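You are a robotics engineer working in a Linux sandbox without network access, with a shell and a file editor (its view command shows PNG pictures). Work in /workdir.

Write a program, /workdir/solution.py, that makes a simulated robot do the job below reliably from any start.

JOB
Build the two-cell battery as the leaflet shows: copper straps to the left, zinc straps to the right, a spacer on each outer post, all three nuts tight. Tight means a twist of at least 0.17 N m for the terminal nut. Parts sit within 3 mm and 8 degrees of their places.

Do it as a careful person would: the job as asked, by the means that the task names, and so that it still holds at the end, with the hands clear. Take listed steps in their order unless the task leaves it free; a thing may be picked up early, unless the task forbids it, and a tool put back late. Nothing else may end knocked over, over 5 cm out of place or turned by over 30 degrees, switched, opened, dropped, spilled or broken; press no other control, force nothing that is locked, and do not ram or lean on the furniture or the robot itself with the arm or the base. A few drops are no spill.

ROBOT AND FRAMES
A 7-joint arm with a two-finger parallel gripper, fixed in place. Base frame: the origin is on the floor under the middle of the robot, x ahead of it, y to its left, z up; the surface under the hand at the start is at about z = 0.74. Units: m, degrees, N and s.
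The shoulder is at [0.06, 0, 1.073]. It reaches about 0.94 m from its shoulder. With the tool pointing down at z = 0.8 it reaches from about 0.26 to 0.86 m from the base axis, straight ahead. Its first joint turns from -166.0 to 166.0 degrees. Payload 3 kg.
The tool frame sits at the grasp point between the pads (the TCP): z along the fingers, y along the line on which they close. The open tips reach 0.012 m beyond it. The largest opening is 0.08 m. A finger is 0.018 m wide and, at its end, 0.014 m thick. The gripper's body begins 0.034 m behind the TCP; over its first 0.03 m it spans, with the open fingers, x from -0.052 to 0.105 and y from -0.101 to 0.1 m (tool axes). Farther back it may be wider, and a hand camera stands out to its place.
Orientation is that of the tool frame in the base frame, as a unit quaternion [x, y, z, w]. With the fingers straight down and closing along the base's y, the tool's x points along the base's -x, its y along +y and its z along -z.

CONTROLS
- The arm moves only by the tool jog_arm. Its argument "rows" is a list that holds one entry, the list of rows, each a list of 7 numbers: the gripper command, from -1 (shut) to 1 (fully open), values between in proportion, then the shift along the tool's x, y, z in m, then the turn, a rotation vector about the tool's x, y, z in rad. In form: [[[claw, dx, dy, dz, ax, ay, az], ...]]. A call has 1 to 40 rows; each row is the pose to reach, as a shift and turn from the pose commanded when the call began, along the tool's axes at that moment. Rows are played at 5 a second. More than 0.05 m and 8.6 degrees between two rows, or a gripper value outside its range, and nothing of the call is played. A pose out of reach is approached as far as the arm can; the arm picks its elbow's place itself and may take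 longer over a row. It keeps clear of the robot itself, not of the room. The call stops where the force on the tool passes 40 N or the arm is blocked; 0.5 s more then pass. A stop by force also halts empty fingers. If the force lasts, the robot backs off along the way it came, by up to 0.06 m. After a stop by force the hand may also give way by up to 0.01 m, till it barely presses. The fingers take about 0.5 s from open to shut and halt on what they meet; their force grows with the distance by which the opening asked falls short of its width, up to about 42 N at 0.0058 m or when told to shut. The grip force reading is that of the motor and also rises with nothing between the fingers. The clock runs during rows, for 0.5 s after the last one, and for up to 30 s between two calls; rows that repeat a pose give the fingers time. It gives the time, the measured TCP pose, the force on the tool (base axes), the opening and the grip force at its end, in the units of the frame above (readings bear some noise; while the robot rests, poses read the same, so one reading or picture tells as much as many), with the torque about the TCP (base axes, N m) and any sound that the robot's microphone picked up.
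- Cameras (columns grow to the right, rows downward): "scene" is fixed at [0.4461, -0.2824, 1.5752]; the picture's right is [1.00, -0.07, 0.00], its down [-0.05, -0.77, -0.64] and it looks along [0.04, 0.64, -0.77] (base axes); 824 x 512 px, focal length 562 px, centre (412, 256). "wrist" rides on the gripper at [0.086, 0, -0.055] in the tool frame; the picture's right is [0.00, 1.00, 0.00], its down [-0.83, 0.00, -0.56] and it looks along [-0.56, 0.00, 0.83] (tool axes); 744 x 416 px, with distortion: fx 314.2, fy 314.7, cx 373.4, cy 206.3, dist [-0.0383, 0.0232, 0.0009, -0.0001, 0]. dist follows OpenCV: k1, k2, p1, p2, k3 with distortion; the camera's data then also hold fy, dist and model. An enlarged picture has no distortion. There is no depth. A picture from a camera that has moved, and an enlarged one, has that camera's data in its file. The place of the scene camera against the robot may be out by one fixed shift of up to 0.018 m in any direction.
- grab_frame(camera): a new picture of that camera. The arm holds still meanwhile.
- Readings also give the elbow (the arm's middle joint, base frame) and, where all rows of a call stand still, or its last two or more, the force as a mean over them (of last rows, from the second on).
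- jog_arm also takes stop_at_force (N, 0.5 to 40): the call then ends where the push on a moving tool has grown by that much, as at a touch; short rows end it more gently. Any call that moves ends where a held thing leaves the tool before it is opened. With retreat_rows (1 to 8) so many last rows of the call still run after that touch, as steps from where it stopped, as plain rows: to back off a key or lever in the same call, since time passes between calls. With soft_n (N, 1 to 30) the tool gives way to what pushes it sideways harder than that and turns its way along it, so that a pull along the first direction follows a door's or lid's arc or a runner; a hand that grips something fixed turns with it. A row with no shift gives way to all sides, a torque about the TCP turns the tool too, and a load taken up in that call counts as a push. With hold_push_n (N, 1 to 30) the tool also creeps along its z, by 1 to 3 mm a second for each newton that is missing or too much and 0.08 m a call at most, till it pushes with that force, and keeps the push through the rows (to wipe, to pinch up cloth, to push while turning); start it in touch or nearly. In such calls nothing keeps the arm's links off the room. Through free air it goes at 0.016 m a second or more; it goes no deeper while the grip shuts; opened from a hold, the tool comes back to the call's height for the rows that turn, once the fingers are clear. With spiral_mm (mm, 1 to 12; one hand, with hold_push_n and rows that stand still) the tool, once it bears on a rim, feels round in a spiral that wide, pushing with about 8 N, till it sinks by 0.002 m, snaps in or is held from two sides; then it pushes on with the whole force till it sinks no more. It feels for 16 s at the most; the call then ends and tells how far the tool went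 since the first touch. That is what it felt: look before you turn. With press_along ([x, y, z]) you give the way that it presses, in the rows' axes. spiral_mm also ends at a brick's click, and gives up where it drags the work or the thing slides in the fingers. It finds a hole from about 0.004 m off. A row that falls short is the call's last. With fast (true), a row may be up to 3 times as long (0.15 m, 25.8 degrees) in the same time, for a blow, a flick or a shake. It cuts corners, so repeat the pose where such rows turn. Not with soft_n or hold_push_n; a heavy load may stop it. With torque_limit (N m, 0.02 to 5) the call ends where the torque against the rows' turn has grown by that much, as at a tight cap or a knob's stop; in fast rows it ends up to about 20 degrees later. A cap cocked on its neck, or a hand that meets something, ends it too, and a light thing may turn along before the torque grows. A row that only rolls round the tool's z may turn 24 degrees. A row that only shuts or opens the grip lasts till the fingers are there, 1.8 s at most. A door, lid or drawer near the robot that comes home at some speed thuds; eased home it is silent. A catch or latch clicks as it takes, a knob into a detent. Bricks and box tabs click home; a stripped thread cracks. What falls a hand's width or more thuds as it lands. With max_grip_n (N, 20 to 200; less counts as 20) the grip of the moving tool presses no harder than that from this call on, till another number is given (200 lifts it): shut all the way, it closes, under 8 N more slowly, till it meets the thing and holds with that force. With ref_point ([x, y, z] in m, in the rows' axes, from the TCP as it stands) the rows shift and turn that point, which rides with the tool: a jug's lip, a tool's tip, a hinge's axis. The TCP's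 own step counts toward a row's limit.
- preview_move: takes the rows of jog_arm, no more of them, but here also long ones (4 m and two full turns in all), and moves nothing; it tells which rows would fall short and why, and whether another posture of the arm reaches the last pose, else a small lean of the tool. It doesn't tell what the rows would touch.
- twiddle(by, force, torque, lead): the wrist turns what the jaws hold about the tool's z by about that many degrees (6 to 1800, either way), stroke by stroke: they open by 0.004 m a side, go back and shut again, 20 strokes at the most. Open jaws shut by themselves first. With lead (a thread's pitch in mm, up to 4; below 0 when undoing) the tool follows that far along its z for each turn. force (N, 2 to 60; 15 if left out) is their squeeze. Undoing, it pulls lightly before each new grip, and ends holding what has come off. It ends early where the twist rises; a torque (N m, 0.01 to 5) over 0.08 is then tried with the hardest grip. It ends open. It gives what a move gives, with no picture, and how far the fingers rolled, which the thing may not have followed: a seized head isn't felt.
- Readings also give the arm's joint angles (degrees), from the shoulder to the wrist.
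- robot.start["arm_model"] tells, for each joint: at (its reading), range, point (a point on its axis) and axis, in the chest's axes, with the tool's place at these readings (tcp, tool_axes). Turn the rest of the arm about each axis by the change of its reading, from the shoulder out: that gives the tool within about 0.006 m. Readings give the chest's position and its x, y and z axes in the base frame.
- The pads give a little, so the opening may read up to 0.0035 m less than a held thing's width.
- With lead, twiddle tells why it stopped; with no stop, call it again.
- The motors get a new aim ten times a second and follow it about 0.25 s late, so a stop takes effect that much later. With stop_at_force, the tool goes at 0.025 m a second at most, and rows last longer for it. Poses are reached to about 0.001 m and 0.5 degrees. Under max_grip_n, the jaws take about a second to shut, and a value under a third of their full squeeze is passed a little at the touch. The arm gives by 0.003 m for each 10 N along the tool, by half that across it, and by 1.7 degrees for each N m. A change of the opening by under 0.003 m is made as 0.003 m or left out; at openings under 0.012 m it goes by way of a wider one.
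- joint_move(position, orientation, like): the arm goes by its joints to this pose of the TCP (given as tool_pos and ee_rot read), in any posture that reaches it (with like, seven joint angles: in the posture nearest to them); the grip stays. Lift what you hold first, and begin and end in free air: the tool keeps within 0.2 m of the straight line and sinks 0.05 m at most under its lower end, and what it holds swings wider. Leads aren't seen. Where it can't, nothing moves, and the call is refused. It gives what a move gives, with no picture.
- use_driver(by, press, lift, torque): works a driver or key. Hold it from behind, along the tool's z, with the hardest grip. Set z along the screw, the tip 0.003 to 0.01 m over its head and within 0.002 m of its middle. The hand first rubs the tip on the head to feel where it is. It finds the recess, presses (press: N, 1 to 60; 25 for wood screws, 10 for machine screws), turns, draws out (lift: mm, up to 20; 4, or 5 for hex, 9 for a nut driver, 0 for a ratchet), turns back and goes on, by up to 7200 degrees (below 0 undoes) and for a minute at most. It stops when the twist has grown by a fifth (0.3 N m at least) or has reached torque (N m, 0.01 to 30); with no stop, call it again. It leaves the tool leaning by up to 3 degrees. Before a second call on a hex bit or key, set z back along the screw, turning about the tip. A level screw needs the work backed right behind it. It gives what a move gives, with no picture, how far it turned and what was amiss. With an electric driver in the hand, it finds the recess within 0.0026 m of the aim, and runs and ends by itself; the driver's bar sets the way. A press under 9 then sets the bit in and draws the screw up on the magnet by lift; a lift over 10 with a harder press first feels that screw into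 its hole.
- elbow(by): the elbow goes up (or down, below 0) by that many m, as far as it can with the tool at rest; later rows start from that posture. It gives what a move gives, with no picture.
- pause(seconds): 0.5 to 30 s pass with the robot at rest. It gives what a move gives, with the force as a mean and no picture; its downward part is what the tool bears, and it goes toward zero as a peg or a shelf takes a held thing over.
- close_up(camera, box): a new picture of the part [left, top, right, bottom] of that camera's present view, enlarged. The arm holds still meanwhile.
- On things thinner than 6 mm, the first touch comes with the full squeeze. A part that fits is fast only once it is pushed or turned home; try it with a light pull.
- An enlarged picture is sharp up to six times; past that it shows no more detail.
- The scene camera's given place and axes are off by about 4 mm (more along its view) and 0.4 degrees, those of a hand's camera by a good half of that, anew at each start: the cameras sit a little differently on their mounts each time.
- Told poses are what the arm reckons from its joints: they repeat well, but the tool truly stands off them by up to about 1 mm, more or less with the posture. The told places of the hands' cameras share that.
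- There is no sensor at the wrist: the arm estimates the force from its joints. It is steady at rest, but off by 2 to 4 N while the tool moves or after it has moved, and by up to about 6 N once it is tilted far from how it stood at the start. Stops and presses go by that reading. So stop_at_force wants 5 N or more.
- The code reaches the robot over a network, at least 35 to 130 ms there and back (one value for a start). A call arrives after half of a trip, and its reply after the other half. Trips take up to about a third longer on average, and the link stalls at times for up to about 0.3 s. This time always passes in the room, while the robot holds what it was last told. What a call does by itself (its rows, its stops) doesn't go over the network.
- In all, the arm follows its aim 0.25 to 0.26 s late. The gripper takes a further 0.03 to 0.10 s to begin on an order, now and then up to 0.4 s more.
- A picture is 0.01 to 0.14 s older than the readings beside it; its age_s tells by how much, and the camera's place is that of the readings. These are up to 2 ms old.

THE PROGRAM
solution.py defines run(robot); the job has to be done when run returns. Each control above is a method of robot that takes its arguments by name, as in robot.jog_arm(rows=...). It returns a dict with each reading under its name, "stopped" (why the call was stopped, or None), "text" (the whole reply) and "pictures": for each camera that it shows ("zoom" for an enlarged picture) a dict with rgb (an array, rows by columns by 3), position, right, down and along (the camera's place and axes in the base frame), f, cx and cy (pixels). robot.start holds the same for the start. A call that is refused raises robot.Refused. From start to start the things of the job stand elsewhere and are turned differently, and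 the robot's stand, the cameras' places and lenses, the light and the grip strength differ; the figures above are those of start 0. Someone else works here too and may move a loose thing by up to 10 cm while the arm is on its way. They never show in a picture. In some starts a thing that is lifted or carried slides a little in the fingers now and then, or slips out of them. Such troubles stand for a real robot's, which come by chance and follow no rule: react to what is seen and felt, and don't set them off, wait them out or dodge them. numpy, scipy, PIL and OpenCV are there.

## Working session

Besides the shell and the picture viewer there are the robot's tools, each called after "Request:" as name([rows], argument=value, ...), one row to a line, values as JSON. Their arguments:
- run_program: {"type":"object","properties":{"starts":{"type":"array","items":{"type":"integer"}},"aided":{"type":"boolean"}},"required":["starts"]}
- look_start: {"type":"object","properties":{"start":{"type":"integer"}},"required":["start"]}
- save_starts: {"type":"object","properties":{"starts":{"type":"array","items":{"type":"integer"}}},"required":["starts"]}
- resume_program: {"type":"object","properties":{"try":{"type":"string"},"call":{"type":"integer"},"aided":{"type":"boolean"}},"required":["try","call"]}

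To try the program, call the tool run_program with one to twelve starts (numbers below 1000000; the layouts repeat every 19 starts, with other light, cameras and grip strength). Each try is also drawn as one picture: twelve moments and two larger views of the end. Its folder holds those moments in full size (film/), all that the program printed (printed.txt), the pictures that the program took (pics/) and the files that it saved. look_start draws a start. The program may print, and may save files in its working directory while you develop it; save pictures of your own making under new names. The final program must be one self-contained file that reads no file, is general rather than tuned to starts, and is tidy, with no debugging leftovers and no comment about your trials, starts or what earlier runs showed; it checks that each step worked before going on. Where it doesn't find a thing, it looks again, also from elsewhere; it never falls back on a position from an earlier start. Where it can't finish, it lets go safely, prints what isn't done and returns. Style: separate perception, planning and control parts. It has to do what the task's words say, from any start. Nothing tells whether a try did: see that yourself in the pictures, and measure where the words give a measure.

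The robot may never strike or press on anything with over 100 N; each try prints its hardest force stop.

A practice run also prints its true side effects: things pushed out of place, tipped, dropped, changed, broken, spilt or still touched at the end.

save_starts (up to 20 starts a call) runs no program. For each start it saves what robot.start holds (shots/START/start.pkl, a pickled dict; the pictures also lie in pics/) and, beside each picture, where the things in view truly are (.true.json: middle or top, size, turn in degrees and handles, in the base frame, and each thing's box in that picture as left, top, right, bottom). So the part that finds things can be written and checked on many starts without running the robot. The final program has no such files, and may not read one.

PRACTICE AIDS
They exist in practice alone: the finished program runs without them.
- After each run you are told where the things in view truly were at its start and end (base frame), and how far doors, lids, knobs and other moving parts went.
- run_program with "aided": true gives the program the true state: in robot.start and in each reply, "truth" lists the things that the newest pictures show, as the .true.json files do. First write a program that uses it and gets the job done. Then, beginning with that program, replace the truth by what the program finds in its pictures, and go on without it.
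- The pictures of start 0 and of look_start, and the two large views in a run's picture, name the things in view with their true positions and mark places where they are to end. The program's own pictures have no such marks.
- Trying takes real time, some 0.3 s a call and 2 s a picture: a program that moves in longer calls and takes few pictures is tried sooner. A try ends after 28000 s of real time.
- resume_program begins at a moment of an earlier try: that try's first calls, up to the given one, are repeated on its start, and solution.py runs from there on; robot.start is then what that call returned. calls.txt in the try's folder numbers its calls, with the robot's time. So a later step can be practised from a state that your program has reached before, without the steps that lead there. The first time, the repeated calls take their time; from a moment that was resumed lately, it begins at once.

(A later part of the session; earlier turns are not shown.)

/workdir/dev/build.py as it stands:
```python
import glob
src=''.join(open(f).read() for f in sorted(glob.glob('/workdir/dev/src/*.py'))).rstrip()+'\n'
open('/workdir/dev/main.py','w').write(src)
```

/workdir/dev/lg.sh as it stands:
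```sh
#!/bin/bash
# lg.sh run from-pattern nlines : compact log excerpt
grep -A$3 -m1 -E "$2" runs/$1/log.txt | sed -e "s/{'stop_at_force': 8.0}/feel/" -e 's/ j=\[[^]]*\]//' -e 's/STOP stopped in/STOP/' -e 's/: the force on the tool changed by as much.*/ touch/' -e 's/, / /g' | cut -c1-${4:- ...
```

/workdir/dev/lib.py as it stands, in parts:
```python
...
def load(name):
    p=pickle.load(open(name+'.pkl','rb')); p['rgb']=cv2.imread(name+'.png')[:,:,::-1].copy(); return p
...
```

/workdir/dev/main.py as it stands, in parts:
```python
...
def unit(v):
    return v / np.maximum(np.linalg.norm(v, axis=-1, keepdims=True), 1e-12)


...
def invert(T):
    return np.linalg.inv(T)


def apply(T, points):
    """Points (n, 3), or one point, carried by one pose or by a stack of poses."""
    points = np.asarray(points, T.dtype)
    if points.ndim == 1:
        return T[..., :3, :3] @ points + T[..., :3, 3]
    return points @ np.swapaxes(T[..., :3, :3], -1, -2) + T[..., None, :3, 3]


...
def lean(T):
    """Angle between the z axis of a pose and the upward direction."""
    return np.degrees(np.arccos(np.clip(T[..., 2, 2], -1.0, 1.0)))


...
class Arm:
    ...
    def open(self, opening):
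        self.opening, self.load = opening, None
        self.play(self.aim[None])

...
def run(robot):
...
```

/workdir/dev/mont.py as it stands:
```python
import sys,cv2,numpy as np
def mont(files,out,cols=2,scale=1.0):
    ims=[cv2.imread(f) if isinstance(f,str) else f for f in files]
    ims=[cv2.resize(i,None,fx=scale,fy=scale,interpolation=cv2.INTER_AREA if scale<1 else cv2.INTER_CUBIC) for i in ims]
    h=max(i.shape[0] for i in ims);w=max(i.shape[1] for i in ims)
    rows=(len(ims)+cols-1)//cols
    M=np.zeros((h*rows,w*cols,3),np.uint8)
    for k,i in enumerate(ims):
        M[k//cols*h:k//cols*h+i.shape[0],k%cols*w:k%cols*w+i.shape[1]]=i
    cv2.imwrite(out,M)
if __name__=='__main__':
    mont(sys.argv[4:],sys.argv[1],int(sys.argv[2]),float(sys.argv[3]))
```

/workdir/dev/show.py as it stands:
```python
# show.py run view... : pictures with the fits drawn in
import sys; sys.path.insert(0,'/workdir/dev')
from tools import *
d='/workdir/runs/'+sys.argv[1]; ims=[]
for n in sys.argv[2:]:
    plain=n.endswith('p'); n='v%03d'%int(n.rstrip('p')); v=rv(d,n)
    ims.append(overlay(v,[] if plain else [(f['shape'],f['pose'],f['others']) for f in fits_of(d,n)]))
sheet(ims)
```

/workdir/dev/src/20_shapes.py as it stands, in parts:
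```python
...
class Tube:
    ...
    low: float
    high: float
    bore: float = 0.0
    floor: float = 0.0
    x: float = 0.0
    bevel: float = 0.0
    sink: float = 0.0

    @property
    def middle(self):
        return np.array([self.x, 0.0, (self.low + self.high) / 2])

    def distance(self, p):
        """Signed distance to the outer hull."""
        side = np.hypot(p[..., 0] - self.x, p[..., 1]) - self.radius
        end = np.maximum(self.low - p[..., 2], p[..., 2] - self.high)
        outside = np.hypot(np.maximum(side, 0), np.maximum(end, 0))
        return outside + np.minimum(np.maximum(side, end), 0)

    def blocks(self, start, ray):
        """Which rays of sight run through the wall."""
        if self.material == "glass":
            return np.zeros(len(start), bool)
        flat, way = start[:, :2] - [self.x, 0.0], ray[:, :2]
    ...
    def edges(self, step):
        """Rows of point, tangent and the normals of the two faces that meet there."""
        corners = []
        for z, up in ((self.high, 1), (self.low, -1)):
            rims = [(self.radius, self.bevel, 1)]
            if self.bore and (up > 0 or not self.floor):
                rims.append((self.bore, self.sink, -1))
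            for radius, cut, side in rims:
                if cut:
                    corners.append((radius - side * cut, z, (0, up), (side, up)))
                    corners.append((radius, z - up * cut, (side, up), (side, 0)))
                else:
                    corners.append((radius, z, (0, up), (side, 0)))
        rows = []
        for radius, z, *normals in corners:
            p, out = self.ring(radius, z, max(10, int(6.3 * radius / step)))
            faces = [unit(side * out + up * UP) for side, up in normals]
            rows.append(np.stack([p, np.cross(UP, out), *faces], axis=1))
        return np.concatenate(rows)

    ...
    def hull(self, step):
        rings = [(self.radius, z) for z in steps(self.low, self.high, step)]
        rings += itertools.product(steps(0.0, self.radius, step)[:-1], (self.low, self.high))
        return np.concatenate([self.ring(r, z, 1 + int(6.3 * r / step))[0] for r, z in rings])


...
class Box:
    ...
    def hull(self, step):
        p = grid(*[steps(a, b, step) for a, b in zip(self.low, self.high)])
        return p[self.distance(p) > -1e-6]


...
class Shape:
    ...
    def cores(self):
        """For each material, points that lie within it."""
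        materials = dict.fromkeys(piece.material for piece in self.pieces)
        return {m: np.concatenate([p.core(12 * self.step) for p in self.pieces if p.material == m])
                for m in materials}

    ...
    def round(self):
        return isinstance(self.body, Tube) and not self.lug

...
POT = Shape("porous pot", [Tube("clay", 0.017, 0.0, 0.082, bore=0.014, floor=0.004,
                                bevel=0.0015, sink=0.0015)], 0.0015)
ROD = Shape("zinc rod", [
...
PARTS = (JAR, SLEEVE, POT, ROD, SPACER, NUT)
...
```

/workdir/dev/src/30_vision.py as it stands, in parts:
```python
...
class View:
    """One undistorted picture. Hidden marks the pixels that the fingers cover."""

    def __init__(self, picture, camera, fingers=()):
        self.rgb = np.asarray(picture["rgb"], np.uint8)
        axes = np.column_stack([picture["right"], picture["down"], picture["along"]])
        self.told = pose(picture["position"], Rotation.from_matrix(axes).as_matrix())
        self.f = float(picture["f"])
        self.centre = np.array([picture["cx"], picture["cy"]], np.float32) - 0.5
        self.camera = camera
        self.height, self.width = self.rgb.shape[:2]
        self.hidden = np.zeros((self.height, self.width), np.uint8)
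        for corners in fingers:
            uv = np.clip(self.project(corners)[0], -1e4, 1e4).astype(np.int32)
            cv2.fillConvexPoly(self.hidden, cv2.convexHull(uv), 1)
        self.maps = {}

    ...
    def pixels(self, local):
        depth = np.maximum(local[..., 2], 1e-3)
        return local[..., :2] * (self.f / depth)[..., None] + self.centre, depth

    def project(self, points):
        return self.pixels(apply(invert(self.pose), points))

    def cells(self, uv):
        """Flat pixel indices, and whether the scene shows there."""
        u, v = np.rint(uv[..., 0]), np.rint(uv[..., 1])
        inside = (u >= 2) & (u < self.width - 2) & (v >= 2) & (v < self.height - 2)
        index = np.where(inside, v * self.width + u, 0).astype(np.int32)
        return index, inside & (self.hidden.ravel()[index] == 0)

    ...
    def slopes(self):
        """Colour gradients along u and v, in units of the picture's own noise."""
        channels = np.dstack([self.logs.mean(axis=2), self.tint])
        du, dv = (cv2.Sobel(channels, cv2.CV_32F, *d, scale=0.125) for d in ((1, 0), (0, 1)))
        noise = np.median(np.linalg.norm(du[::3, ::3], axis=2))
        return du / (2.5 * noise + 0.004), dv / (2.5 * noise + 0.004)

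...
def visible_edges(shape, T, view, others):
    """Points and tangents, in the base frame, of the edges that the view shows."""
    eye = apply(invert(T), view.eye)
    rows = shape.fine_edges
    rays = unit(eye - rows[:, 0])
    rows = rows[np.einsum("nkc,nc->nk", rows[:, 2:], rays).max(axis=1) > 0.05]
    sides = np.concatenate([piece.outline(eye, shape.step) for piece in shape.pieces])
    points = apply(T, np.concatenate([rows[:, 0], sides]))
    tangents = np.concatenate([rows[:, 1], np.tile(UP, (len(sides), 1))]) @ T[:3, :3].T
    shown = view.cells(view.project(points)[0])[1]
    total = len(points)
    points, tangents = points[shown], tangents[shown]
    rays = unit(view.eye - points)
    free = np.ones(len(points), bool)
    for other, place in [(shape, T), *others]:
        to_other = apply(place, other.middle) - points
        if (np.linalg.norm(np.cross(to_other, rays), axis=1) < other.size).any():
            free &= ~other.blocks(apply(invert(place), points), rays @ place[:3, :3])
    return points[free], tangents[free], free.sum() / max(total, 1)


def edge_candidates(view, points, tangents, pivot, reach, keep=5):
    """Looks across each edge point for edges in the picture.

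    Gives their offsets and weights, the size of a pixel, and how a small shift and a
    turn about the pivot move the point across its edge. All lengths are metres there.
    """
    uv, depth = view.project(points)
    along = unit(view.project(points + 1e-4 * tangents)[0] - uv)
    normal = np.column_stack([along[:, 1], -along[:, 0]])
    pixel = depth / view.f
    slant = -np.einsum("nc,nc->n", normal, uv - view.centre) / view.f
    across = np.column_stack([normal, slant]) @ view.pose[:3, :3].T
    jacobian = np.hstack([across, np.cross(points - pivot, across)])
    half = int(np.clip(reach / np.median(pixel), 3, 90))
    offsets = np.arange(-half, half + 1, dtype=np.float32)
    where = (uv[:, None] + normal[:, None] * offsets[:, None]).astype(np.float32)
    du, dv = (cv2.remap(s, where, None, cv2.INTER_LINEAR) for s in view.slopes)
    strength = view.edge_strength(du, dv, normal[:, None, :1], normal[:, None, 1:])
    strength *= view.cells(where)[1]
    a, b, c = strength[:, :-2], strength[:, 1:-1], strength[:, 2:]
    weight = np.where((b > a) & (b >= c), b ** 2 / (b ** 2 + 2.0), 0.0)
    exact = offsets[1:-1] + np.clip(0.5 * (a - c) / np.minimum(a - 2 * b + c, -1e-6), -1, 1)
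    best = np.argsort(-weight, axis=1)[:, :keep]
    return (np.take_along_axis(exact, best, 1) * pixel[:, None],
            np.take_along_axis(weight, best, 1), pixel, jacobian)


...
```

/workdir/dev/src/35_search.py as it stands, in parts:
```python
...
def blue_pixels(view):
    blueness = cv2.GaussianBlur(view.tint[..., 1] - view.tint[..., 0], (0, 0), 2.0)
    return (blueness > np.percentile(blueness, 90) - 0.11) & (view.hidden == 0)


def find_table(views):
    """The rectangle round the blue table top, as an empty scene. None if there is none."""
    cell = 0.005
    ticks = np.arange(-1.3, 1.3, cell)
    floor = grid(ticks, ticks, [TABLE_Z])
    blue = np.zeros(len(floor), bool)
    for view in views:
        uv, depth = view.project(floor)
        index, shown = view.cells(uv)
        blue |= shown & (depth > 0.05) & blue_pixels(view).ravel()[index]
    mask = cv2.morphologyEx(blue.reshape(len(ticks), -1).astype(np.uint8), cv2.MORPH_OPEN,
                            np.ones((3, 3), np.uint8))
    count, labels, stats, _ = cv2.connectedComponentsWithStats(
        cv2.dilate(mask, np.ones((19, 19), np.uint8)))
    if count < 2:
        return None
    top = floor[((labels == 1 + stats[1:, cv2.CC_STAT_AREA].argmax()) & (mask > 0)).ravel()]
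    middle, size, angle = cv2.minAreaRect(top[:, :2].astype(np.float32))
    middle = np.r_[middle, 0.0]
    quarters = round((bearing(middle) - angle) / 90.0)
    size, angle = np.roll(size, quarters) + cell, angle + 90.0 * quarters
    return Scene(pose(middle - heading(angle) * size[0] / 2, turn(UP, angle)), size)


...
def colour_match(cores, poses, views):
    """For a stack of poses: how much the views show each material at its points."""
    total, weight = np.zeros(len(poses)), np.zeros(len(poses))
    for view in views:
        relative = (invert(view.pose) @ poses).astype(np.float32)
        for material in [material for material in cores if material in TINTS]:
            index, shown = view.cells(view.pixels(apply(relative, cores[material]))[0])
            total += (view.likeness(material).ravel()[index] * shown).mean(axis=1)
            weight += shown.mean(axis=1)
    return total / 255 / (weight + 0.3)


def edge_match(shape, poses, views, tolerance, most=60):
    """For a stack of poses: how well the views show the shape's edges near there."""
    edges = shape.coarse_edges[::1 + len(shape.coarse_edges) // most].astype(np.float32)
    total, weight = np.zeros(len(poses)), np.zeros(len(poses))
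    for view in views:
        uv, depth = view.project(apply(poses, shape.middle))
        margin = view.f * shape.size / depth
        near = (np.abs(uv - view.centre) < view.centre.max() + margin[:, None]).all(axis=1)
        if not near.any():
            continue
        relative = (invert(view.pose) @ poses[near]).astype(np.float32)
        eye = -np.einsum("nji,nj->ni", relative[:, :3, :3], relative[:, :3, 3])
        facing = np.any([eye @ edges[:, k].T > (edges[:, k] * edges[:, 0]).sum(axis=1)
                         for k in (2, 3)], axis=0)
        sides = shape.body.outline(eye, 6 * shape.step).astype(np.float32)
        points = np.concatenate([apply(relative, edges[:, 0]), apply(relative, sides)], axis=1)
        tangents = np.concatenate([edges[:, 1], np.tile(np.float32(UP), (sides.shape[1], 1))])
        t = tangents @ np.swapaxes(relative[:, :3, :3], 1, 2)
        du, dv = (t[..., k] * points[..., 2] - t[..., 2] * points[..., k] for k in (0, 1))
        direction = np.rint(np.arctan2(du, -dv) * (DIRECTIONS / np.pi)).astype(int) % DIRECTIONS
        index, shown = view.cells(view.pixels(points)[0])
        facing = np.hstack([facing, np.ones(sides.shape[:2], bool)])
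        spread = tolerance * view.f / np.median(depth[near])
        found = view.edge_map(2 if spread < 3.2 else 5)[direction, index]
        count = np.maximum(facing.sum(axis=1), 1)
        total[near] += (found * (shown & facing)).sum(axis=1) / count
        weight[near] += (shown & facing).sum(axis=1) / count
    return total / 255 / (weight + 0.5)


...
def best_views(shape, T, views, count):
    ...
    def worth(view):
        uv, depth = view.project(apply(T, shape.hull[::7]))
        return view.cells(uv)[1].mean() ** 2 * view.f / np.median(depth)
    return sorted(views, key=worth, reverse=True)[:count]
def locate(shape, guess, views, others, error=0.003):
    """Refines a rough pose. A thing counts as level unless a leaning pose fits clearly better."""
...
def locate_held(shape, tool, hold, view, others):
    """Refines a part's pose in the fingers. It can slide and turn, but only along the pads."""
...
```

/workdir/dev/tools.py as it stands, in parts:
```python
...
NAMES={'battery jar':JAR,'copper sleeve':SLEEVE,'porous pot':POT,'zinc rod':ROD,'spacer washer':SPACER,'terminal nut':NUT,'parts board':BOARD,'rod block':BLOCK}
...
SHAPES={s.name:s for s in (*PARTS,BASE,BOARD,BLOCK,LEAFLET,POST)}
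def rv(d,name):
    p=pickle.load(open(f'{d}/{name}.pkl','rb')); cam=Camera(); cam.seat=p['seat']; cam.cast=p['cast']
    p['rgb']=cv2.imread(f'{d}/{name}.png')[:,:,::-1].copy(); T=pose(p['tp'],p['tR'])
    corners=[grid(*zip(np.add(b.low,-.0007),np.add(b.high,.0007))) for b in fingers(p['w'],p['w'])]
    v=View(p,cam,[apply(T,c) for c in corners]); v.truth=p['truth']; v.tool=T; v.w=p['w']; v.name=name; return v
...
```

View /tmp/m.png

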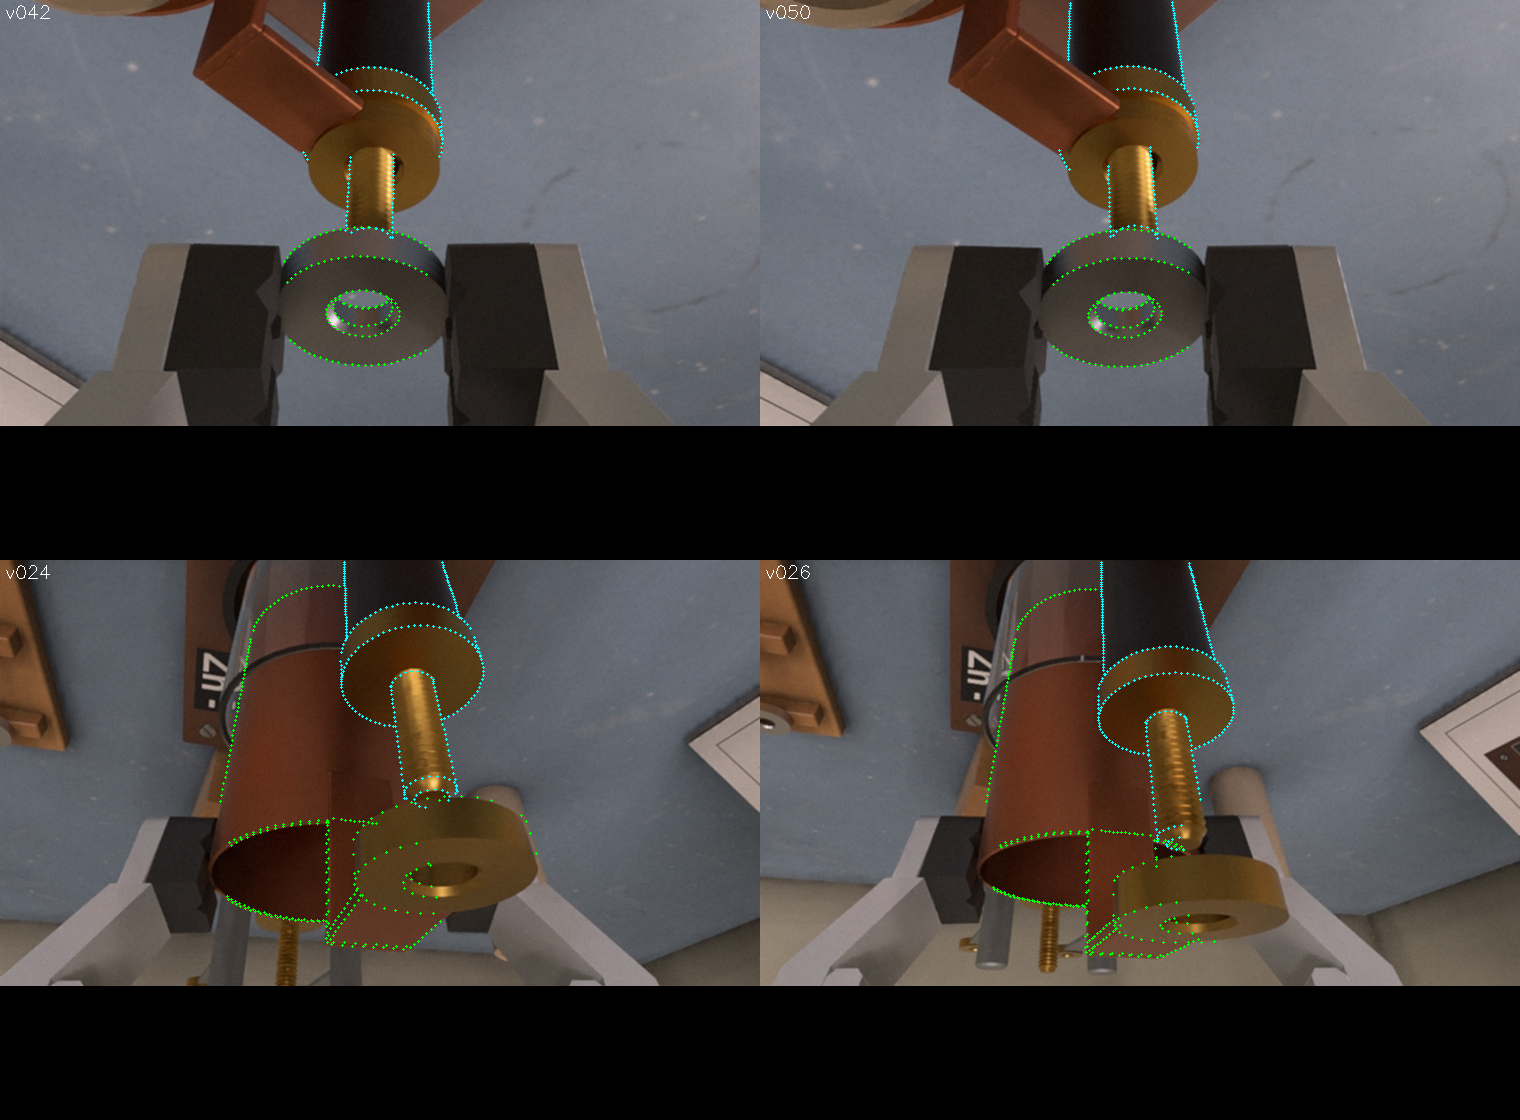

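```bash
cd /workdir; dev/lg.sh 011_start23 "== left copper" 40 200; dev/lg.sh 011_start23 "== left spacer" 70 200
```

```text
== left copper sleeve direct cost 1.6 depth 0.0130 off 0.0000 tilt 0/0 roll 54/-61 r 0.76 at [0.306 0.724 0.742]  [real 211 cpu 35 s 332 MB]
#47 jog n=26  t=126 p=[0.3056 0.7241 0.8664] F=[0.4 1.6 -0.7] w=0.0799  
#48 look v016 f=696
  locate copper sleeve q0.76 s0.82 moved [0.3 -0.4 -1.1] rot [-0.3  0.1 -1. ] lean 0.1 TRUTH d=[-0.5 0.2 0.8] tilt 0 dyaw -0.0
#49 jog n=3  t=128 p=[0.3064 0.7235 0.8657] F=[-0.4 1.1 -0.2] w=0.0588  
#50 jog n=15 feel t=131 p=[0.3059 0.7239 0.8107] F=[-0.8 2.7 -0.8] w=0.0588  
#51 jog n=1 {'max_grip_n': 22.0} t=133 p=[0.3058 0.7238 0.8108] F=[-1.1 2.7 -0.5] w=0.0485  
#52 jog n=29  t=139 p=[0.4971 0.5207 0.9492] F=[0.0 0.3 0.4] w=0.0488  
#53 jog n=4  t=141 p=[0.5289 0.4864 0.949] F=[-1.0 2.4 0.3] w=0.0488  
#54 look v017 f=493
  locate_held copper sleeve q0.70 s0.65 moved [-1.6 -0.3 -0.9] rot [0.3 0.2 0.2] lean 0.5 TRUTH d=[-1.1 0.3 1.1] tilt 1 dyaw 0.3
#55 jog n=1  t=142 p=[0.5301 0.4868 0.9496] F=[-0.5 2.4 -0.2] w=0.0488  
#56 jog n=24 feel t=147 p=[0.5305 0.4869 0.8504] F=[0.2 1.3 -0.2] w=0.0488  
#57 look v018 f=478
  locate_held copper sleeve q0.58 s0.65 moved [0.0 -0.2 -0.6] rot [ 0.4 -0.1  0.3] lean 0.4 TRUTH d=[-0.3 -0.1 0.9] tilt 0 dyaw 0.2
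  fit_shape post q0.73 s0.55 moved [0.3 0.0 -0.3] rot [-0. -0.  0.] lean 0.1 
#58 jog n=1  t=148 p=[0.5306 0.4869 0.8505] F=[0.3 0.6 -0.8] w=0.0488  
#59 jog n=8 feel t=150 p=[0.53 0.4868 0.8271] F=[-0.7 1.9 -0.2] w=0.0488  
#60 jog n=1  t=151 p=[0.5298 0.4867 0.8262] F=[-0.4 2.0 -0.9] w=0.0588  
#61 jog n=10 feel t=154 p=[0.5302 0.4866 0.8561] F=[-0.6 -0.5 -1.4] w=0.0588  
#62 jog n=4  t=155 p=[0.5298 0.4858 0.8817] F=[-0.1 -0.2 -0.9] w=0.0795  
#63 look v019 f=699
  locate copper sleeve q0.65 s0.78 moved [-1.0 0.4 0.7] rot [-0.1 -0.1 -0.2] lean 0.1 TRUTH d=[-0.1 0.1 0.3] tilt 0 dyaw -0.2
  SITS left copper sleeve [0.8 0.2 0.4] lean 0.1 yaw -0.2
== right copper sleeve direct cost 1.8 depth 0.0116 off 0.0003 tilt 10/10 roll 6/-68 r 0.80 at [0.45  0.703 0.74 ]  [real 270 cpu 37 s 332 MB]
#64 jog n=24  t=163 p=[0.4453 0.6939 0.8647] F=[-1.3 1.2 -0.6] w=0.0795  
#65 look v020 f=660
  locate copper sleeve q0.77 s0.80 moved [-0.0 -0.7 -0.0] rot [-0.3  0.1 -1.3] lean 0.2 TRUTH d=[-0.3 0.7 0.3] tilt 0 dyaw 0.4
#66 jog n=3  t=164 p=[0.4454 0.6932 0.8647] F=[-1.2 1.5 -0.2] w=0.0611  
#67 jog n=15 feel t=168 p=[0.4496 0.7012 0.8112] F=[-0.5 -0.1 -1.1] w=0.0577  
#68 jog n=1 {'max_grip_n': 22.0} t=169 p=[0.4497 0.7012 0.8111] F=[-0.4 -0.4 -1.4] w=0.0485  
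#69 jog n=27  t=175 p=[0.5988 0.4165 0.95] F=[-0.1 2.9 -2.4] w=0.0485  
#70 look v021 f=455
  locate_held copper sleeve q0.68 s0.53 moved [-0.2 -0.9 -0.0] rot [0.3 0.1 0.5] lean 0.6 TRUTH d=[-0.4 -0.6 0.5] tilt 0 dyaw 0.8
#71 jog n=1  t=176 p=[0.5993 0.4169 0.9501] F=[0.1 3.0 -2.7] w=0.0485  
#72 jog n=24 feel t=182 p=[0.599 0.4167 0.8502] F=[0.3 2.0 -1.1] w=0.0485  
#73 look v022 f=456
  locate_held copper sleeve q0.57 s0.44 moved [-0.9 0.9 0.0] rot [ 0.7 -0.4  0.7] lean 0.7 TRUTH d=[-1.9 0.7 0.8] tilt 0 dyaw 1.0
  fit_shape post q0.71 s0.55 moved [0.0 -0.0 0.3] rot [ 0.  0. -0.] lean 0.1 
#74 jog n=1  t=183 p=[0.5993 0.4153 0.8502] F=[-0.4 1.2 -1.3] w=0.0485  
#75 jog n=8 feel t=184 p=[0.5986 0.4162 0.8417] F=[-0.6 2.1 -1.3] w=0.0485 STOP row 5 touch
== left spacer direct cost 1.9 depth 0.0055 off 0.0000 tilt 0/0 roll 19/40 r 0.58 at [0.576 0.255 0.757]  [real 541 cpu 52 s 332 MB]
#148 jog n=23  t=350 p=[0.5756 0.2551 0.8239] F=[0.0 0.6 -0.5] w=0.0799  
#149 look v040 f=1652
  locate spacer q0.80 s0.99 moved [-0.9 -0.4 -0.1] rot [ 0.  0. -0.] lean 0.0 TRUTH d=[-0.3 -0.1 0.6] tilt 0
#150 jog n=3  t=351 p=[0.5743 0.2544 0.8234] F=[1.0 1.4 -1.0] w=0.0451  
#151 jog n=15 feel t=354 p=[0.5742 0.2546 0.7687] F=[0.0 2.6 -1.6] w=0.0311  
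#152 jog n=1 {'max_grip_n': 22.0} t=356 p=[0.5742 0.2546 0.7687] F=[-0.1 2.4 -1.7] w=0.0189  
#153 jog n=22  t=361 p=[0.4932 0.5224 0.8904] F=[-0.4 0.8 -2.0] w=0.0189  
#154 look v041 f=1447
  locate_held spacer q0.84 s0.74 moved [-0.5 0.7 -1.3] rot [ 0.4  0.7 -0.2] lean 0.9 TRUTH d=[-0.3 -0.9 0.6] tilt 1
#155 jog n=1  t=362 p=[0.4943 0.5216 0.8912] F=[-0.9 -0.1 -1.5] w=0.0189  
#156 jog n=6 feel t=363 p=[0.4939 0.5211 0.8779] F=[-0.7 1.5 -0.9] w=0.0189  
#157 look v042 f=865
  locate_held spacer q0.85 s0.73 moved [-0.2 0.2 -0.3] rot [0.2 0.1 0.2] lean 0.3 TRUTH d=[-0.5 -0.0 0.7] tilt 0
  fit_shape post q0.81 s0.34 moved [-0.3 1.3 -1.2] rot [ 0.  0. -0.] lean 0.1 
#158 jog n=1  t=364 p=[0.4938 0.5226 0.8768] F=[0.5 0.9 -1.4] w=0.0189  
#159 jog n=7 feel t=366 p=[0.4936 0.5224 0.8706] F=[1.5 1.8 -1.3] w=0.0192 STOP row 6 touch
#160 jog n=6  t=368 p=[0.4939 0.5224 0.8919] F=[0.2 1.8 -0.8] w=0.0192  
#161 look v043 f=1459
  locate_held spacer q0.47 s0.59 moved [-0.7 -9.6 9.2] rot [-24.1  25.5  -3.8] lean 35.2 TRUTH d=[-1.2 -9.3 8.0] tilt 41
!! left spacer: the part is not where it was gripped
#162 jog n=19  t=373 p=[0.6392 0.0835 0.8943] F=[0.3 1.5 -0.4] w=0.0192  
#163 look v044 f=1459
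  locate_held spacer q0.51 s0.51 moved [-6.6 -5.5 8.2] rot [-24.   26.3  -2.4] lean 35.8 TRUTH d=[-7.1 -5.1 7.4] tilt 41
#164 jog n=9  t=375 p=[0.6461 0.0895 0.8882] F=[-0.9 1.2 0.0] w=0.0192  
#165 jog n=32 feel t=382 p=[0.6462 0.0884 0.7567] F=[-1.4 2.2 0.8] w=0.0192 STOP row 31 touch
#166 jog n=17  t=386 p=[0.6463 0.0887 0.8877] F=[-1.0 1.9 -1.8] w=0.0192  
#167 look v045 f=1864
  locate_held spacer q0.59 s0.58 moved [-5.4 -5.2 -0.1] rot [-0.9  1.9 -1.2] lean 2.0 TRUTH d=[-14.4 -12.5 0.5] tilt 5
#168 jog n=4  t=388 p=[0.6512 0.0943 0.8887] F=[-1.1 1.8 -0.9] w=0.0192  
#169 jog n=32 feel t=394 p=[0.652 0.0937 0.757] F=[-0.3 2.3 -0.5] w=0.0192 STOP row 31 touch
#170 jog n=17  t=398 p=[0.6512 0.0949 0.8888] F=[-1.1 0.6 -1.4] w=0.0192  
#171 look v046 f=1866
  locate_held spacer q0.57 s0.59 moved [-0.4 -0.2 -0.0] rot [-0.   0.1 -0.2] lean 0.1 TRUTH d=[-13.5 -12.6 0.1] tilt 3
#172 jog n=1  t=399 p=[0.6512 0.095 0.8887] F=[-2.0 0.0 -1.5] w=0.0192  
#173 jog n=32 feel t=406 p=[0.6501 0.0944 0.7572] F=[-2.6 0.3 -0.6] w=0.0192 STOP row 31 touch
#174 jog n=17  t=410 p=[0.6513 0.0951 0.8886] F=[-1.8 0.7 -2.2] w=0.0192  
#175 jog n=21  t=415 p=[0.6387 0.1006 0.9698] F=[0.1 0.9 -0.4] w=0.0799  {'heard': 'thud'}
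#176 jog n=16  t=419 p=[0.6471 0.0817 0.9699] F=[1.9 2.0 -2.3] w=0.0799  
#177 look v047 f=311
  locate rod block q0.89 s0.72 moved [-0.3 0.8 0.0] rot [ 0.1 -0.2  0.2] lean 0.1 TRUTH d=[-0.6 0.7 0.4] tilt 0
  locate parts board q0.91 s0.44 moved [-0.8 0.6 -0.3] rot [ 0.  -0.1  0. ] lean 0.1 TRUTH d=[-0.5 1.0 -0.1] tilt 0
  locate zinc rod q0.77 s0.04 moved [-0.3 0.1 0.0] rot [-0. -0. -0.] lean 0.0 TRUTH d=[0.2 -0.1 0.7] tilt 0 dyaw -0.0
  locate zinc rod q0.00 s0.00 moved [0.0 0.0 0.0] rot [-0. -0.  0.] lean 0.0 TRUTH d=[0.2 -0.2 0.4] tilt 0 dyaw -0.2
  locate nut q0.84 s0.88 moved [-1.8 1.4 -0.1] rot [ 0. -0.  0.] lean 0.0 TRUTH d=[-0.5 1.4 -0.4] tilt 0
  locate nut q0.00 s0.00 moved [0.0 0.0 0.0] rot [-0.  0.  0.] lean 0.0 TRUTH d=[-0.6 -0.3 0.5] tilt 0
  locate nut q0.00 s0.00 moved [0.0 0.0 0.0] rot [-0.  0. -0.] lean 0.0 TRUTH d=[-0.9 -0.3 0.9] tilt 0
  locate spacer q0.00 s0.00 moved [0.0 0.0 0.0] rot [0. 0. 0.] lean 0.0 TRUTH d=[-0.1 0.2 1.0] tilt 0
  search spacer  q0.91 s1.0 [0.655 0.099 0.74 ] l0 TRUTH d=[-0.3 0.8 -0.0] tilt 0 | q0.91 s1.0 [0.655 0.099 0.74 ] l0 TRUTH d=[-0.3 0.8 -0.0] tilt 0 | q0.91 s1.0 [0.655 0.099 0.74 ] l0 TRUTH d=[-0.2 0
== left spacer direct cost 1.9 depth 0.0055 off 0.0000 tilt 0/0 roll 14/40 r 0.56 at [0.54  0.29  0.757]  [real 677 cpu 56 s 332 MB]
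#178 jog n=17  t=425 p=[0.5408 0.2905 0.8229] F=[0.6 -0.4 -1.7] w=0.0799  
#179 look v048 f=1644
  locate spacer q0.83 s0.99 moved [-0.7 -0.7 0.2] rot [ 0. -0. -0.] lean 0.0 TRUTH d=[-0.8 -0.5 1.2] tilt 0
#180 jog n=3  t=427 p=[0.5404 0.2896 0.8231] F=[1.4 0.5 0.2] w=0.0451  
#181 jog n=15 feel t=430 p=[0.5403 0.2897 0.7679] F=[-0.3 -0.5 -1.1] w=0.0311  
#182 jog n=1 {'max_grip_n': 22.0} t=432 p=[0.5403 0.2897 0.7678] F=[-0.3 -0.3 -1.2] w=0.0189  
#183 jog n=21  t=436 p=[0.4947 0.522 0.8909] F=[0.0 0.7 -1.8] w=0.0189  
#184 look v049 f=1447
  locate_held spacer q0.81 s0.73 moved [-0.3 -0.6 -0.4] rot [-1.9 -1.6  0.6] lean 2.6 TRUTH d=[-0.6 -0.6 1.0] tilt 3
#185 jog n=4  t=438 p=[0.4959 0.523 0.8906] F=[-0.8 -0.3 -0.4] w=0.0189  
#186 jog n=6 feel t=440 p=[0.4956 0.523 0.877] F=[0.0 0.7 -1.3] w=0.0189  
#187 look v050 f=849
  locate_held spacer q0.83 s0.72 moved [-0.2 0.1 0.3] rot [-0.2 -0.3 -0.3] lean 0.4 TRUTH d=[-0.3 -0.5 1.4] tilt 1
  fit_shape post q0.80 s0.35 moved [-0.2 1.3 -0.5] rot [ 0.  0. -0.] lean 0.1 
#188 jog n=1  t=441 p=[0.4955 0.5243 0.8759] F=[-0.6 0.3 -2.3] w=0.0189  
#189 jog n=7 feel t=442 p=[0.4955 0.5245 0.8717] F=[-0.4 0.1 -2.9] w=0.0189 STOP row 5 touch
#190 jog n=5  t=444 p=[0.4958 0.5237 0.8903] F=[-0.3 0.3 -1.8] w=0.0189  
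#191 look v051 f=1442
  locate_held spacer q0.77 s0.67 moved [0.2 -0.5 0.6] rot [-6.9  9.  -8.6] lean 11.1 TRUTH d=[-0.0 -1.3 0.3] tilt 11
#192 jog n=6  t=446 p=[0.494 0.5219 0.8901] F=[-1.1 0.9 -0.8] w=0.0189  
#193 jog n=6 feel t=448 p=[0.4934 0.5215 0.876] F=[-1.4 0.6 -1.8] w=0.0189  
```

```bash
cd /workdir; python - <<'E'
import sys; sys.path.insert(0,'dev')
from tools import *
v=rv('runs/011_start19','v049')
for t in v.truth[:6]: print({k:t[k] for k in t if k in('name','centre','size','foot_top_z','tilt','yaw')})
E
grep -E "porous pot q|SITS" runs/011_start19/log.txt | cut -c1-150; python dev/show.py 011_start19 $(grep -B1 -E "porous pot q" runs/011_start19/log.txt | grep -o "look v0[0-9]*" | head -4 | sed 's/look v0//')
```

```text
{'name': 'battery jar', 'centre': [0.6, 0.275, 0.781], 'size': [0.059, 0.059, 0.058], 'yaw': 35.0, 'tilt': 0, 'foot_top_z': [0.752, 0.81]}
{'name': 'copper sleeve', 'centre': [0.587, 0.287, 0.801], 'size': [0.084, 0.049, 0.09], 'yaw': -45.0, 'tilt': 0, 'foot_top_z': [0.756, 0.846]}
{'name': 'porous pot', 'centre': [0.601, 0.274, 0.797], 'size': [0.034, 0.034, 0.082], 'yaw': 153.0, 'tilt': 0, 'foot_top_z': [0.756, 0.838]}
{'name': 'zinc rod', 'centre': [0.619, 0.256, 0.813], 'size': [0.066, 0.018, 0.105], 'yaw': -45.0, 'tilt': 1, 'foot_top_z': [0.76, 0.866]}
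{'name': 'spacer washer', 'centre': [0.635, 0.239, 0.844], 'size': [0.02, 0.02, 0.004], 'yaw': -31.0, 'tilt': 0, 'foot_top_z': [0.842, 0.846]}
{'name': 'battery jar', 'centre': [0.529, 0.344, 0.781], 'size': [0.059, 0.059, 0.058], 'yaw': -67.0, 'tilt': 0, 'foot_top_z': [0.752, 0.81]}
  SITS left jar [-0.3 -0.8 0.6] lean 0.3 yaw 0.0
  SITS right jar [-0.1 0.8 0.4] lean 0.3 yaw 0.0
  SITS left copper sleeve [0.0 -0.3 0.9] lean 0.2 yaw 0.1
  SITS right copper sleeve [0.5 0.4 0.4] lean 0.3 yaw 0.6
  locate porous pot q0.79 s1.00 moved [-1.1 -0.5 -0.7] rot [-0.3 -0.  -0. ] lean 0.2 TRUTH d=[-0.6 -0.8 1.7] tilt 0
  locate_held porous pot q0.71 s0.82 moved [-2.5 0.3 -0.9] rot [ 0.5  1.3 -0.5] lean 1.3 TRUTH d=[-0.7 -0.9 1.4] tilt 1
  locate porous pot q0.70 s0.79 moved [-0.0 -0.6 1.4] rot [ 0.2 -0.  -0. ] lean 0.0 TRUTH d=[0.2 -0.5 1.2] tilt 0
  SITS left porous pot [-0.5 -0.3 1.4] lean 0.2 yaw 0.0
  locate porous pot q0.77 s1.00 moved [0.0 -0.6 -0.5] rot [ 0.  -0.3 -0. ] lean 0.2 TRUTH d=[-0.6 -1.4 1.6] tilt 0
  locate_held porous pot q0.71 s0.79 moved [0.4 -0.8 0.5] rot [-0.6 -0.4  0.3] lean 0.5 TRUTH d=[-1.1 -0.9 1.6] tilt 0
  locate porous pot q0.69 s0.77 moved [1.2 -0.0 1.6] rot [-0.2  0.1  0. ] lean 0.0 TRUTH d=[-0.8 -0.5 1.7] tilt 0
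  SITS right porous pot [0.7 -0.7 1.6] lean 0.2 yaw 0.0
  SITS left spacer [0.2 0.2 1.7] lean 0.2 yaw 0.0
  SITS right spacer [0.5 -0.6 0.9] lean 0.2 yaw 0.0
  SITS left zinc rod [0.9 0.8 0.7] lean 0.2 yaw -0.2
  SITS right zinc rod [0.7 0.4 0.5] lean 0.2 yaw -0.3
  SITS left nut [0.5 0.4 6.8] lean 0.2 yaw 0.0
```

View /tmp/m.png

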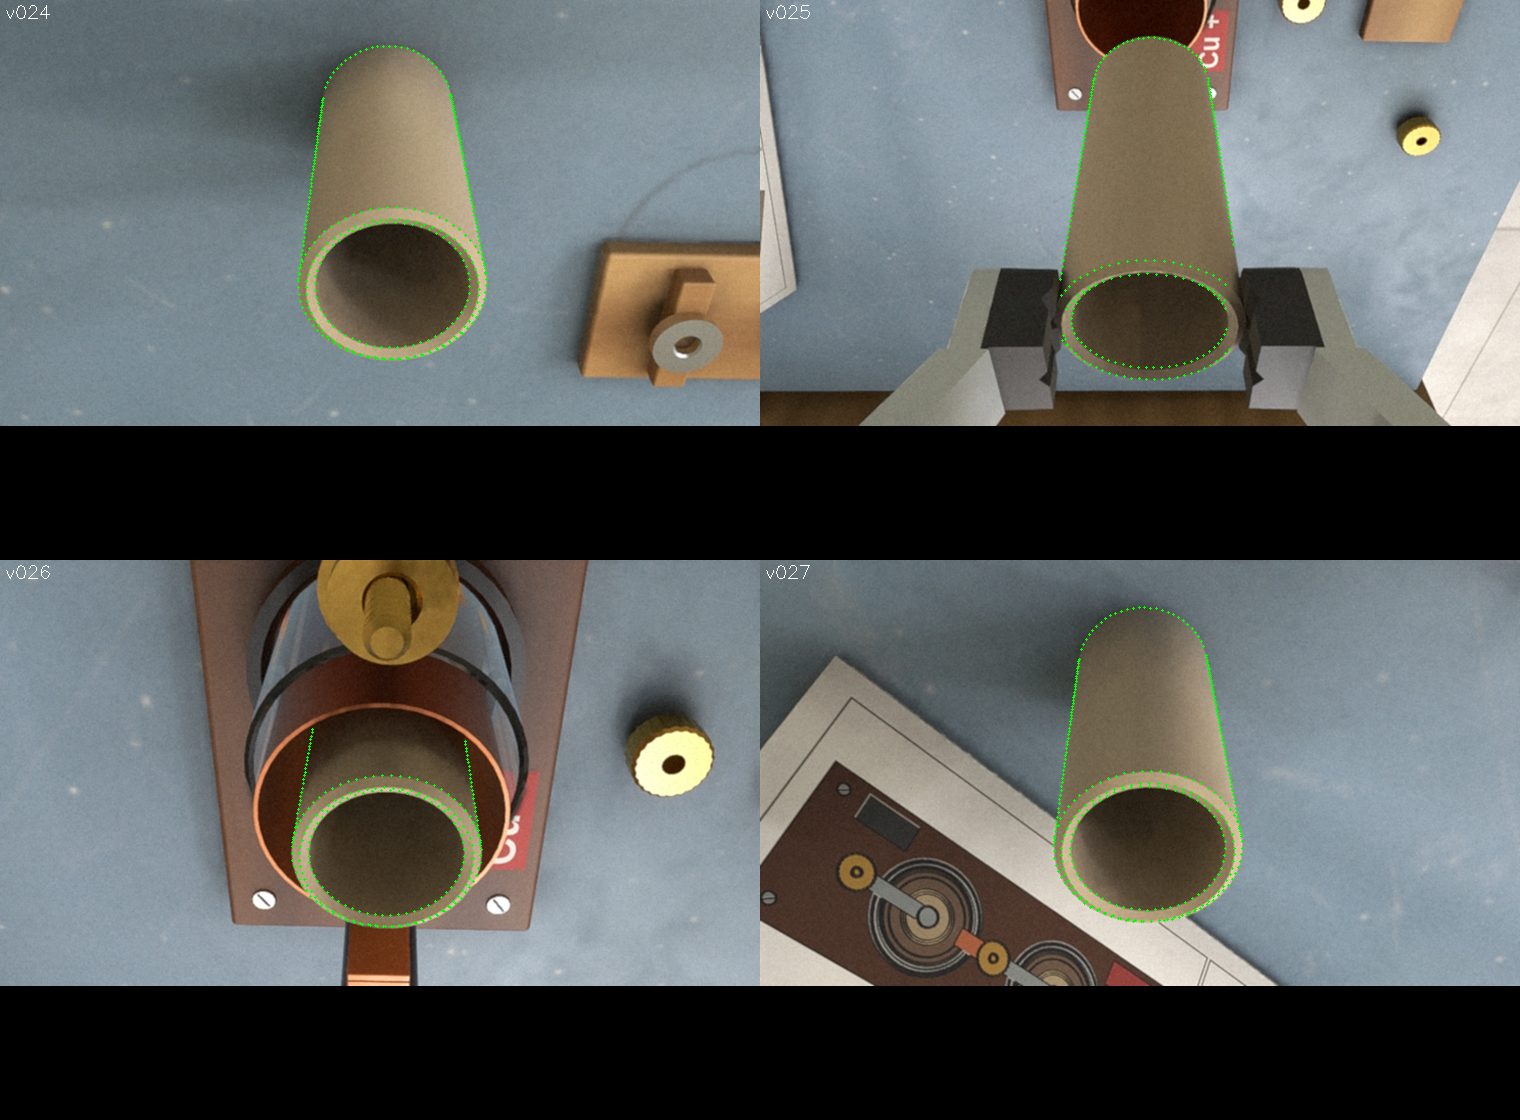

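```bash
cd /workdir; cp -r dev/src /tmp/src_before; python - <<'E'
import re
def sub(f,a,b,n=1):
    p='dev/src/'+f; s=open(p).read(); assert s.count(a)>=1,(f,a); 
    if n==1: assert s.count(a)==1,(f,a,s.count(a))
    open(p,'w').write(s.replace(a,b))
V='30_vision.py'
sub(V,'''One undistorted picture. Hidden marks the pixels that the fingers cover.''','''One undistorted picture. Cover holds, for each pixel, how far off a finger hides it.''')
sub(V,'''        self.hidden = np.zeros((self.height, self.width), np.uint8)
        for corners in fingers:
            uv = np.clip(self.project(corners)[0], -1e4, 1e4).astype(np.int32)
            cv2.fillConvexPoly(self.hidden, cv2.convexHull(uv), 1)
''','''        self.cover = np.full((self.height, self.width), np.inf, np.float32)
        for uv, depth in sorted(map(self.project, fingers), key=lambda seen: -seen[1].min()):
            outline = cv2.convexHull(np.clip(uv, -1e4, 1e4).astype(np.int32))
            cv2.fillConvexPoly(self.cover, outline, depth.min())
''')
sub(V,'''    def cells(self, uv):
        """Flat pixel indices, and whether the scene shows there."""''','''    def cells(self, uv, depth):
        """Flat pixel indices, and whether a point at that depth shows there."""''')
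sub(V,'inside & (self.hidden.ravel()[index] == 0)','inside & (depth < self.cover.ravel()[index])')
sub(V,'view.cells(view.project(points)[0])[1]','view.cells(*view.project(points))[1]')
sub(V,'view.cells(where)[1]','view.cells(where, depth[:, None])[1]')
sub(V,'''    @property
    def logs(self):
        return np.log(cv2.GaussianBlur(self.rgb.astype(np.float32), (0, 0), 0.7) + 8.0)

    @cached_property
    def tint(self):
        logs = self.logs
        return''','''    def blurred(self, width):
        return cv2.GaussianBlur(self.rgb.astype(np.float32), (0, 0), width) + 8.0

    @cached_property
    def tint(self):
        logs = np.log(self.blurred(0.7))
        return''')
sub(V,'''        channels = np.dstack([self.logs.mean(axis=2), self.tint])
        du, dv = (cv2.Sobel(channels, cv2.CV_32F, *d, scale=0.125) for d in ((1, 0), (0, 1)))
''','''        sharp, level, slopes = self.blurred(0.7), self.blurred(3.0), []
        for way in ((1, 0), (0, 1)):
            slope = cv2.Sobel(sharp, cv2.CV_32F, *way, scale=0.125) / level
            colour = cv2.GaussianBlur(slope[..., ::2] - slope[..., 1:2], (0, 0), 0.7)
            slopes.append(np.dstack([slope.mean(axis=2), colour]))
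        du, dv = slopes
''')
S='35_search.py'
sub(S,'(view.hidden == 0)','np.isinf(view.cover)')
sub(S,'''        index, shown = view.cells(uv)
        blue |=''','''        index, shown = view.cells(uv, depth)
        blue |=''')
sub(S,'view.cells(view.pixels(apply(relative, cores[material]))[0])','view.cells(*view.pixels(apply(relative, cores[material])))')
sub(S,'view.cells(view.pixels(points)[0])','view.cells(*view.pixels(points))')
sub(S,'''        index, shown = view.cells(uv)
        if shown''','''        index, shown = view.cells(uv, depth)
        if shown''')
sub(S,'view.cells(uv)[1].mean()','view.cells(uv, depth)[1].mean()')
sub('20_shapes.py','max(10, int(6.3 * radius / step))','max(10, int(6.3 * (radius + 0.006) / step))')
sub('20_shapes.py','bevel=0.0015, sink=0.0015)]','bevel=0.0006, sink=0.0006)]')
E
cat > dev/edit.py <<'E'
def sub(f,a,b,n=1):
    p='/workdir/dev/src/'+f; s=open(p).read(); assert s.count(a)>=1,(f,a)
    if n==1: assert s.count(a)==1,(f,a,s.count(a))
    open(p,'w').write(s.replace(a,b))
E
cat > dev/refit.py <<'E'
# refit.py kind run... : repeats single-view fits with the present code; error against truth along / across the ray
import sys; sys.path.insert(0,'/workdir/dev')
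from tools import *
def err(shape,T,v):
    c=[t for t in v.truth or [] if NAMES.get(t['name']) is shape]
    P=apply(T,shape.hull); mid=(P.min(0)+P.max(0))/2
    if shape.lug and lean(T)<10: mid=apply(T,(shape.hull.min(0)+shape.hull.max(0))/2)
    t=min(c,key=lambda t:np.linalg.norm(mid-t['centre'])); d=1000*(mid-t['centre'])
    return np.r_[d@unit(mid-v.eye),d[2],np.linalg.norm(d)],t
if __name__=='__main__':
  stats={}
  for d in sys.argv[2:]:
    d='/workdir/runs/'+d
    for k,s,vs,g,T,q,se,o in pickle.load(open(d+'/fits.pkl','rb')):
        if len(vs)!=1 or SHAPES[s] not in PARTS: continue
        v=rv(d,vs[0]); sh=SHAPES[s]; o=[(SHAPES[n],P) for n,P in o]
        if v.f<320: continue
        f=locate_held(sh,v.tool,invert(v.tool)@g,v,o) if k=='locate_held' else locate(sh,g,[v],o)
        (e0,t),(e1,t)=err(sh,T,v),err(sh,f.pose,v)
        if sys.argv[1]=='v' or e1[2]>2: print(d[-7:],vs[0],k,s,'f%.0f q%.2f->%.2f'%(v.f,q,f.quality),e0.round(1),e1.round(1),'lean %.1f true %s'%(lean(f.pose),t['tilt']))
        if e1[2]<3: stats.setdefault((s,k),[]).append(np.r_[q,f.quality,e0,e1])
  for k,a in sorted(stats.items()): print(k,len(a),np.mean(a,0).round(2))
E
python dev/refit.py s 011_start19 011_start23
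```

```text
start19 v031 locate_held spacer f1447 q0.77->0.74 [-1.6  0.3  2. ] [-1.8  0.4  2.1] lean 2.0 true 2
start19 v034 locate spacer f1649 q0.77->0.78 [-2.1  1.1  2.3] [-1.9  1.   2.2] lean 0.0 true 0
start19 v035 locate_held spacer f1447 q0.74->0.72 [-2.   0.8  2.1] [-2.1  0.9  2.2] lean 1.2 true 2
start23 v043 locate_held spacer f1459 q0.47->0.43 [-12.2   8.   12.3] [-17.3  10.9  17.3] lean 34.5 true 41
start23 v044 locate_held spacer f1459 q0.51->0.44 [-11.3   7.4  11.4] [-13.8   8.9  14. ] lean 35.4 true 41
start23 v045 locate_held spacer f1864 q0.59->0.40 [-19.    0.5  19.1] [-14.1   1.1  14.3] lean 1.5 true 5
start23 v046 locate_held spacer f1866 q0.57->0.49 [-18.5   0.1  18.5] [-18.5   0.1  18.6] lean 0.3 true 3
start23 v065 locate_held spacer f1454 q0.59->0.48 [-17.2  11.   17.2] [-17.1  10.9  17.1] lean 35.4 true 42
start23 v066 locate_held spacer f719 q0.75->0.60 [-18.6   1.9  18.6] [-18.    1.9  18.1] lean 0.0 true 6
start23 v067 locate spacer f1880 q0.19->0.22 [-48.9  97.9  99.1] [-55.4  98.4 100.7] lean 6.7 true 180
start23 v070 locate spacer f1769 q0.46->0.38 [-87.2  90.8  93.6] [-90.9  94.5  97.3] lean 0.0 true 180
start23 v081 locate_held spacer f1866 q0.63->0.59 [-2.1 -0.2  2.2] [-2.3 -0.1  2.4] lean 0.4 true 0
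start23 v091 locate_held spacer f1849 q0.63->0.63 [ 3.9 -4.4  5.1] [-0.5 -3.1  3.5] lean 13.8 true 159
start23 v109 locate_held spacer f1870 q0.62->0.53 [-4.7  1.3  4.8] [-3.8  1.5  3.9] lean 10.4 true 167
start23 v110 locate_held spacer f779 q0.73->0.64 [-10.5  -0.2  10.5] [-7.2  0.7  7.3] lean 6.3 true 179
start23 v111 locate spacer f1881 q0.27->0.21 [-54.4  95.6  98.3] [-52.6  97.5  99.9] lean 18.5 true 180
('copper sleeve', 'locate') 9 [ 0.72  0.75 -0.43  0.49  0.92 -0.52  0.56  0.95]
('copper sleeve', 'locate_held') 15 [ 0.65  0.68 -0.99  0.68  1.27 -0.79  0.62  1.08]
('jar', 'locate') 8 [ 0.76  0.78 -0.42  0.32  0.94 -0.36  0.28  0.9 ]
('jar', 'locate_held') 4 [ 0.7   0.72 -0.19  0.04  1.02 -0.12 -0.02  0.99]
('nut', 'locate') 3 [ 0.72  0.74 -0.94  0.77  1.56 -0.97  0.81  1.59]
('nut', 'locate_held') 2 [ 0.76  0.8  -0.8   0.52  1.05 -1.06  0.68  1.26]
('porous pot', 'locate') 8 [ 0.75  0.59 -1.58  1.55  1.74 -1.03  0.98  1.21]
('porous pot', 'locate_held') 4 [ 0.71  0.61 -1.25  1.53  1.87 -0.59  0.81  1.2 ]
('spacer', 'locate') 12 [ 0.8   0.81 -1.29  0.96  1.38 -1.21  0.89  1.31]
('spacer', 'locate_held') 43 [ 0.79  0.76 -1.06  0.64  1.24 -1.19  0.71  1.35]
('zinc rod', 'locate') 4 [ 0.81  0.8  -0.56  0.47  1.09 -0.52  0.44  1.07]
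('zinc rod', 'locate_held') 4 [ 0.77  0.75 -0.18  0.11  1.04 -0.32  0.2   1.09]
```

```bash
cd /workdir; python dev/show.py 011_start23 43 45 66 110
```

```text
(no output)
```

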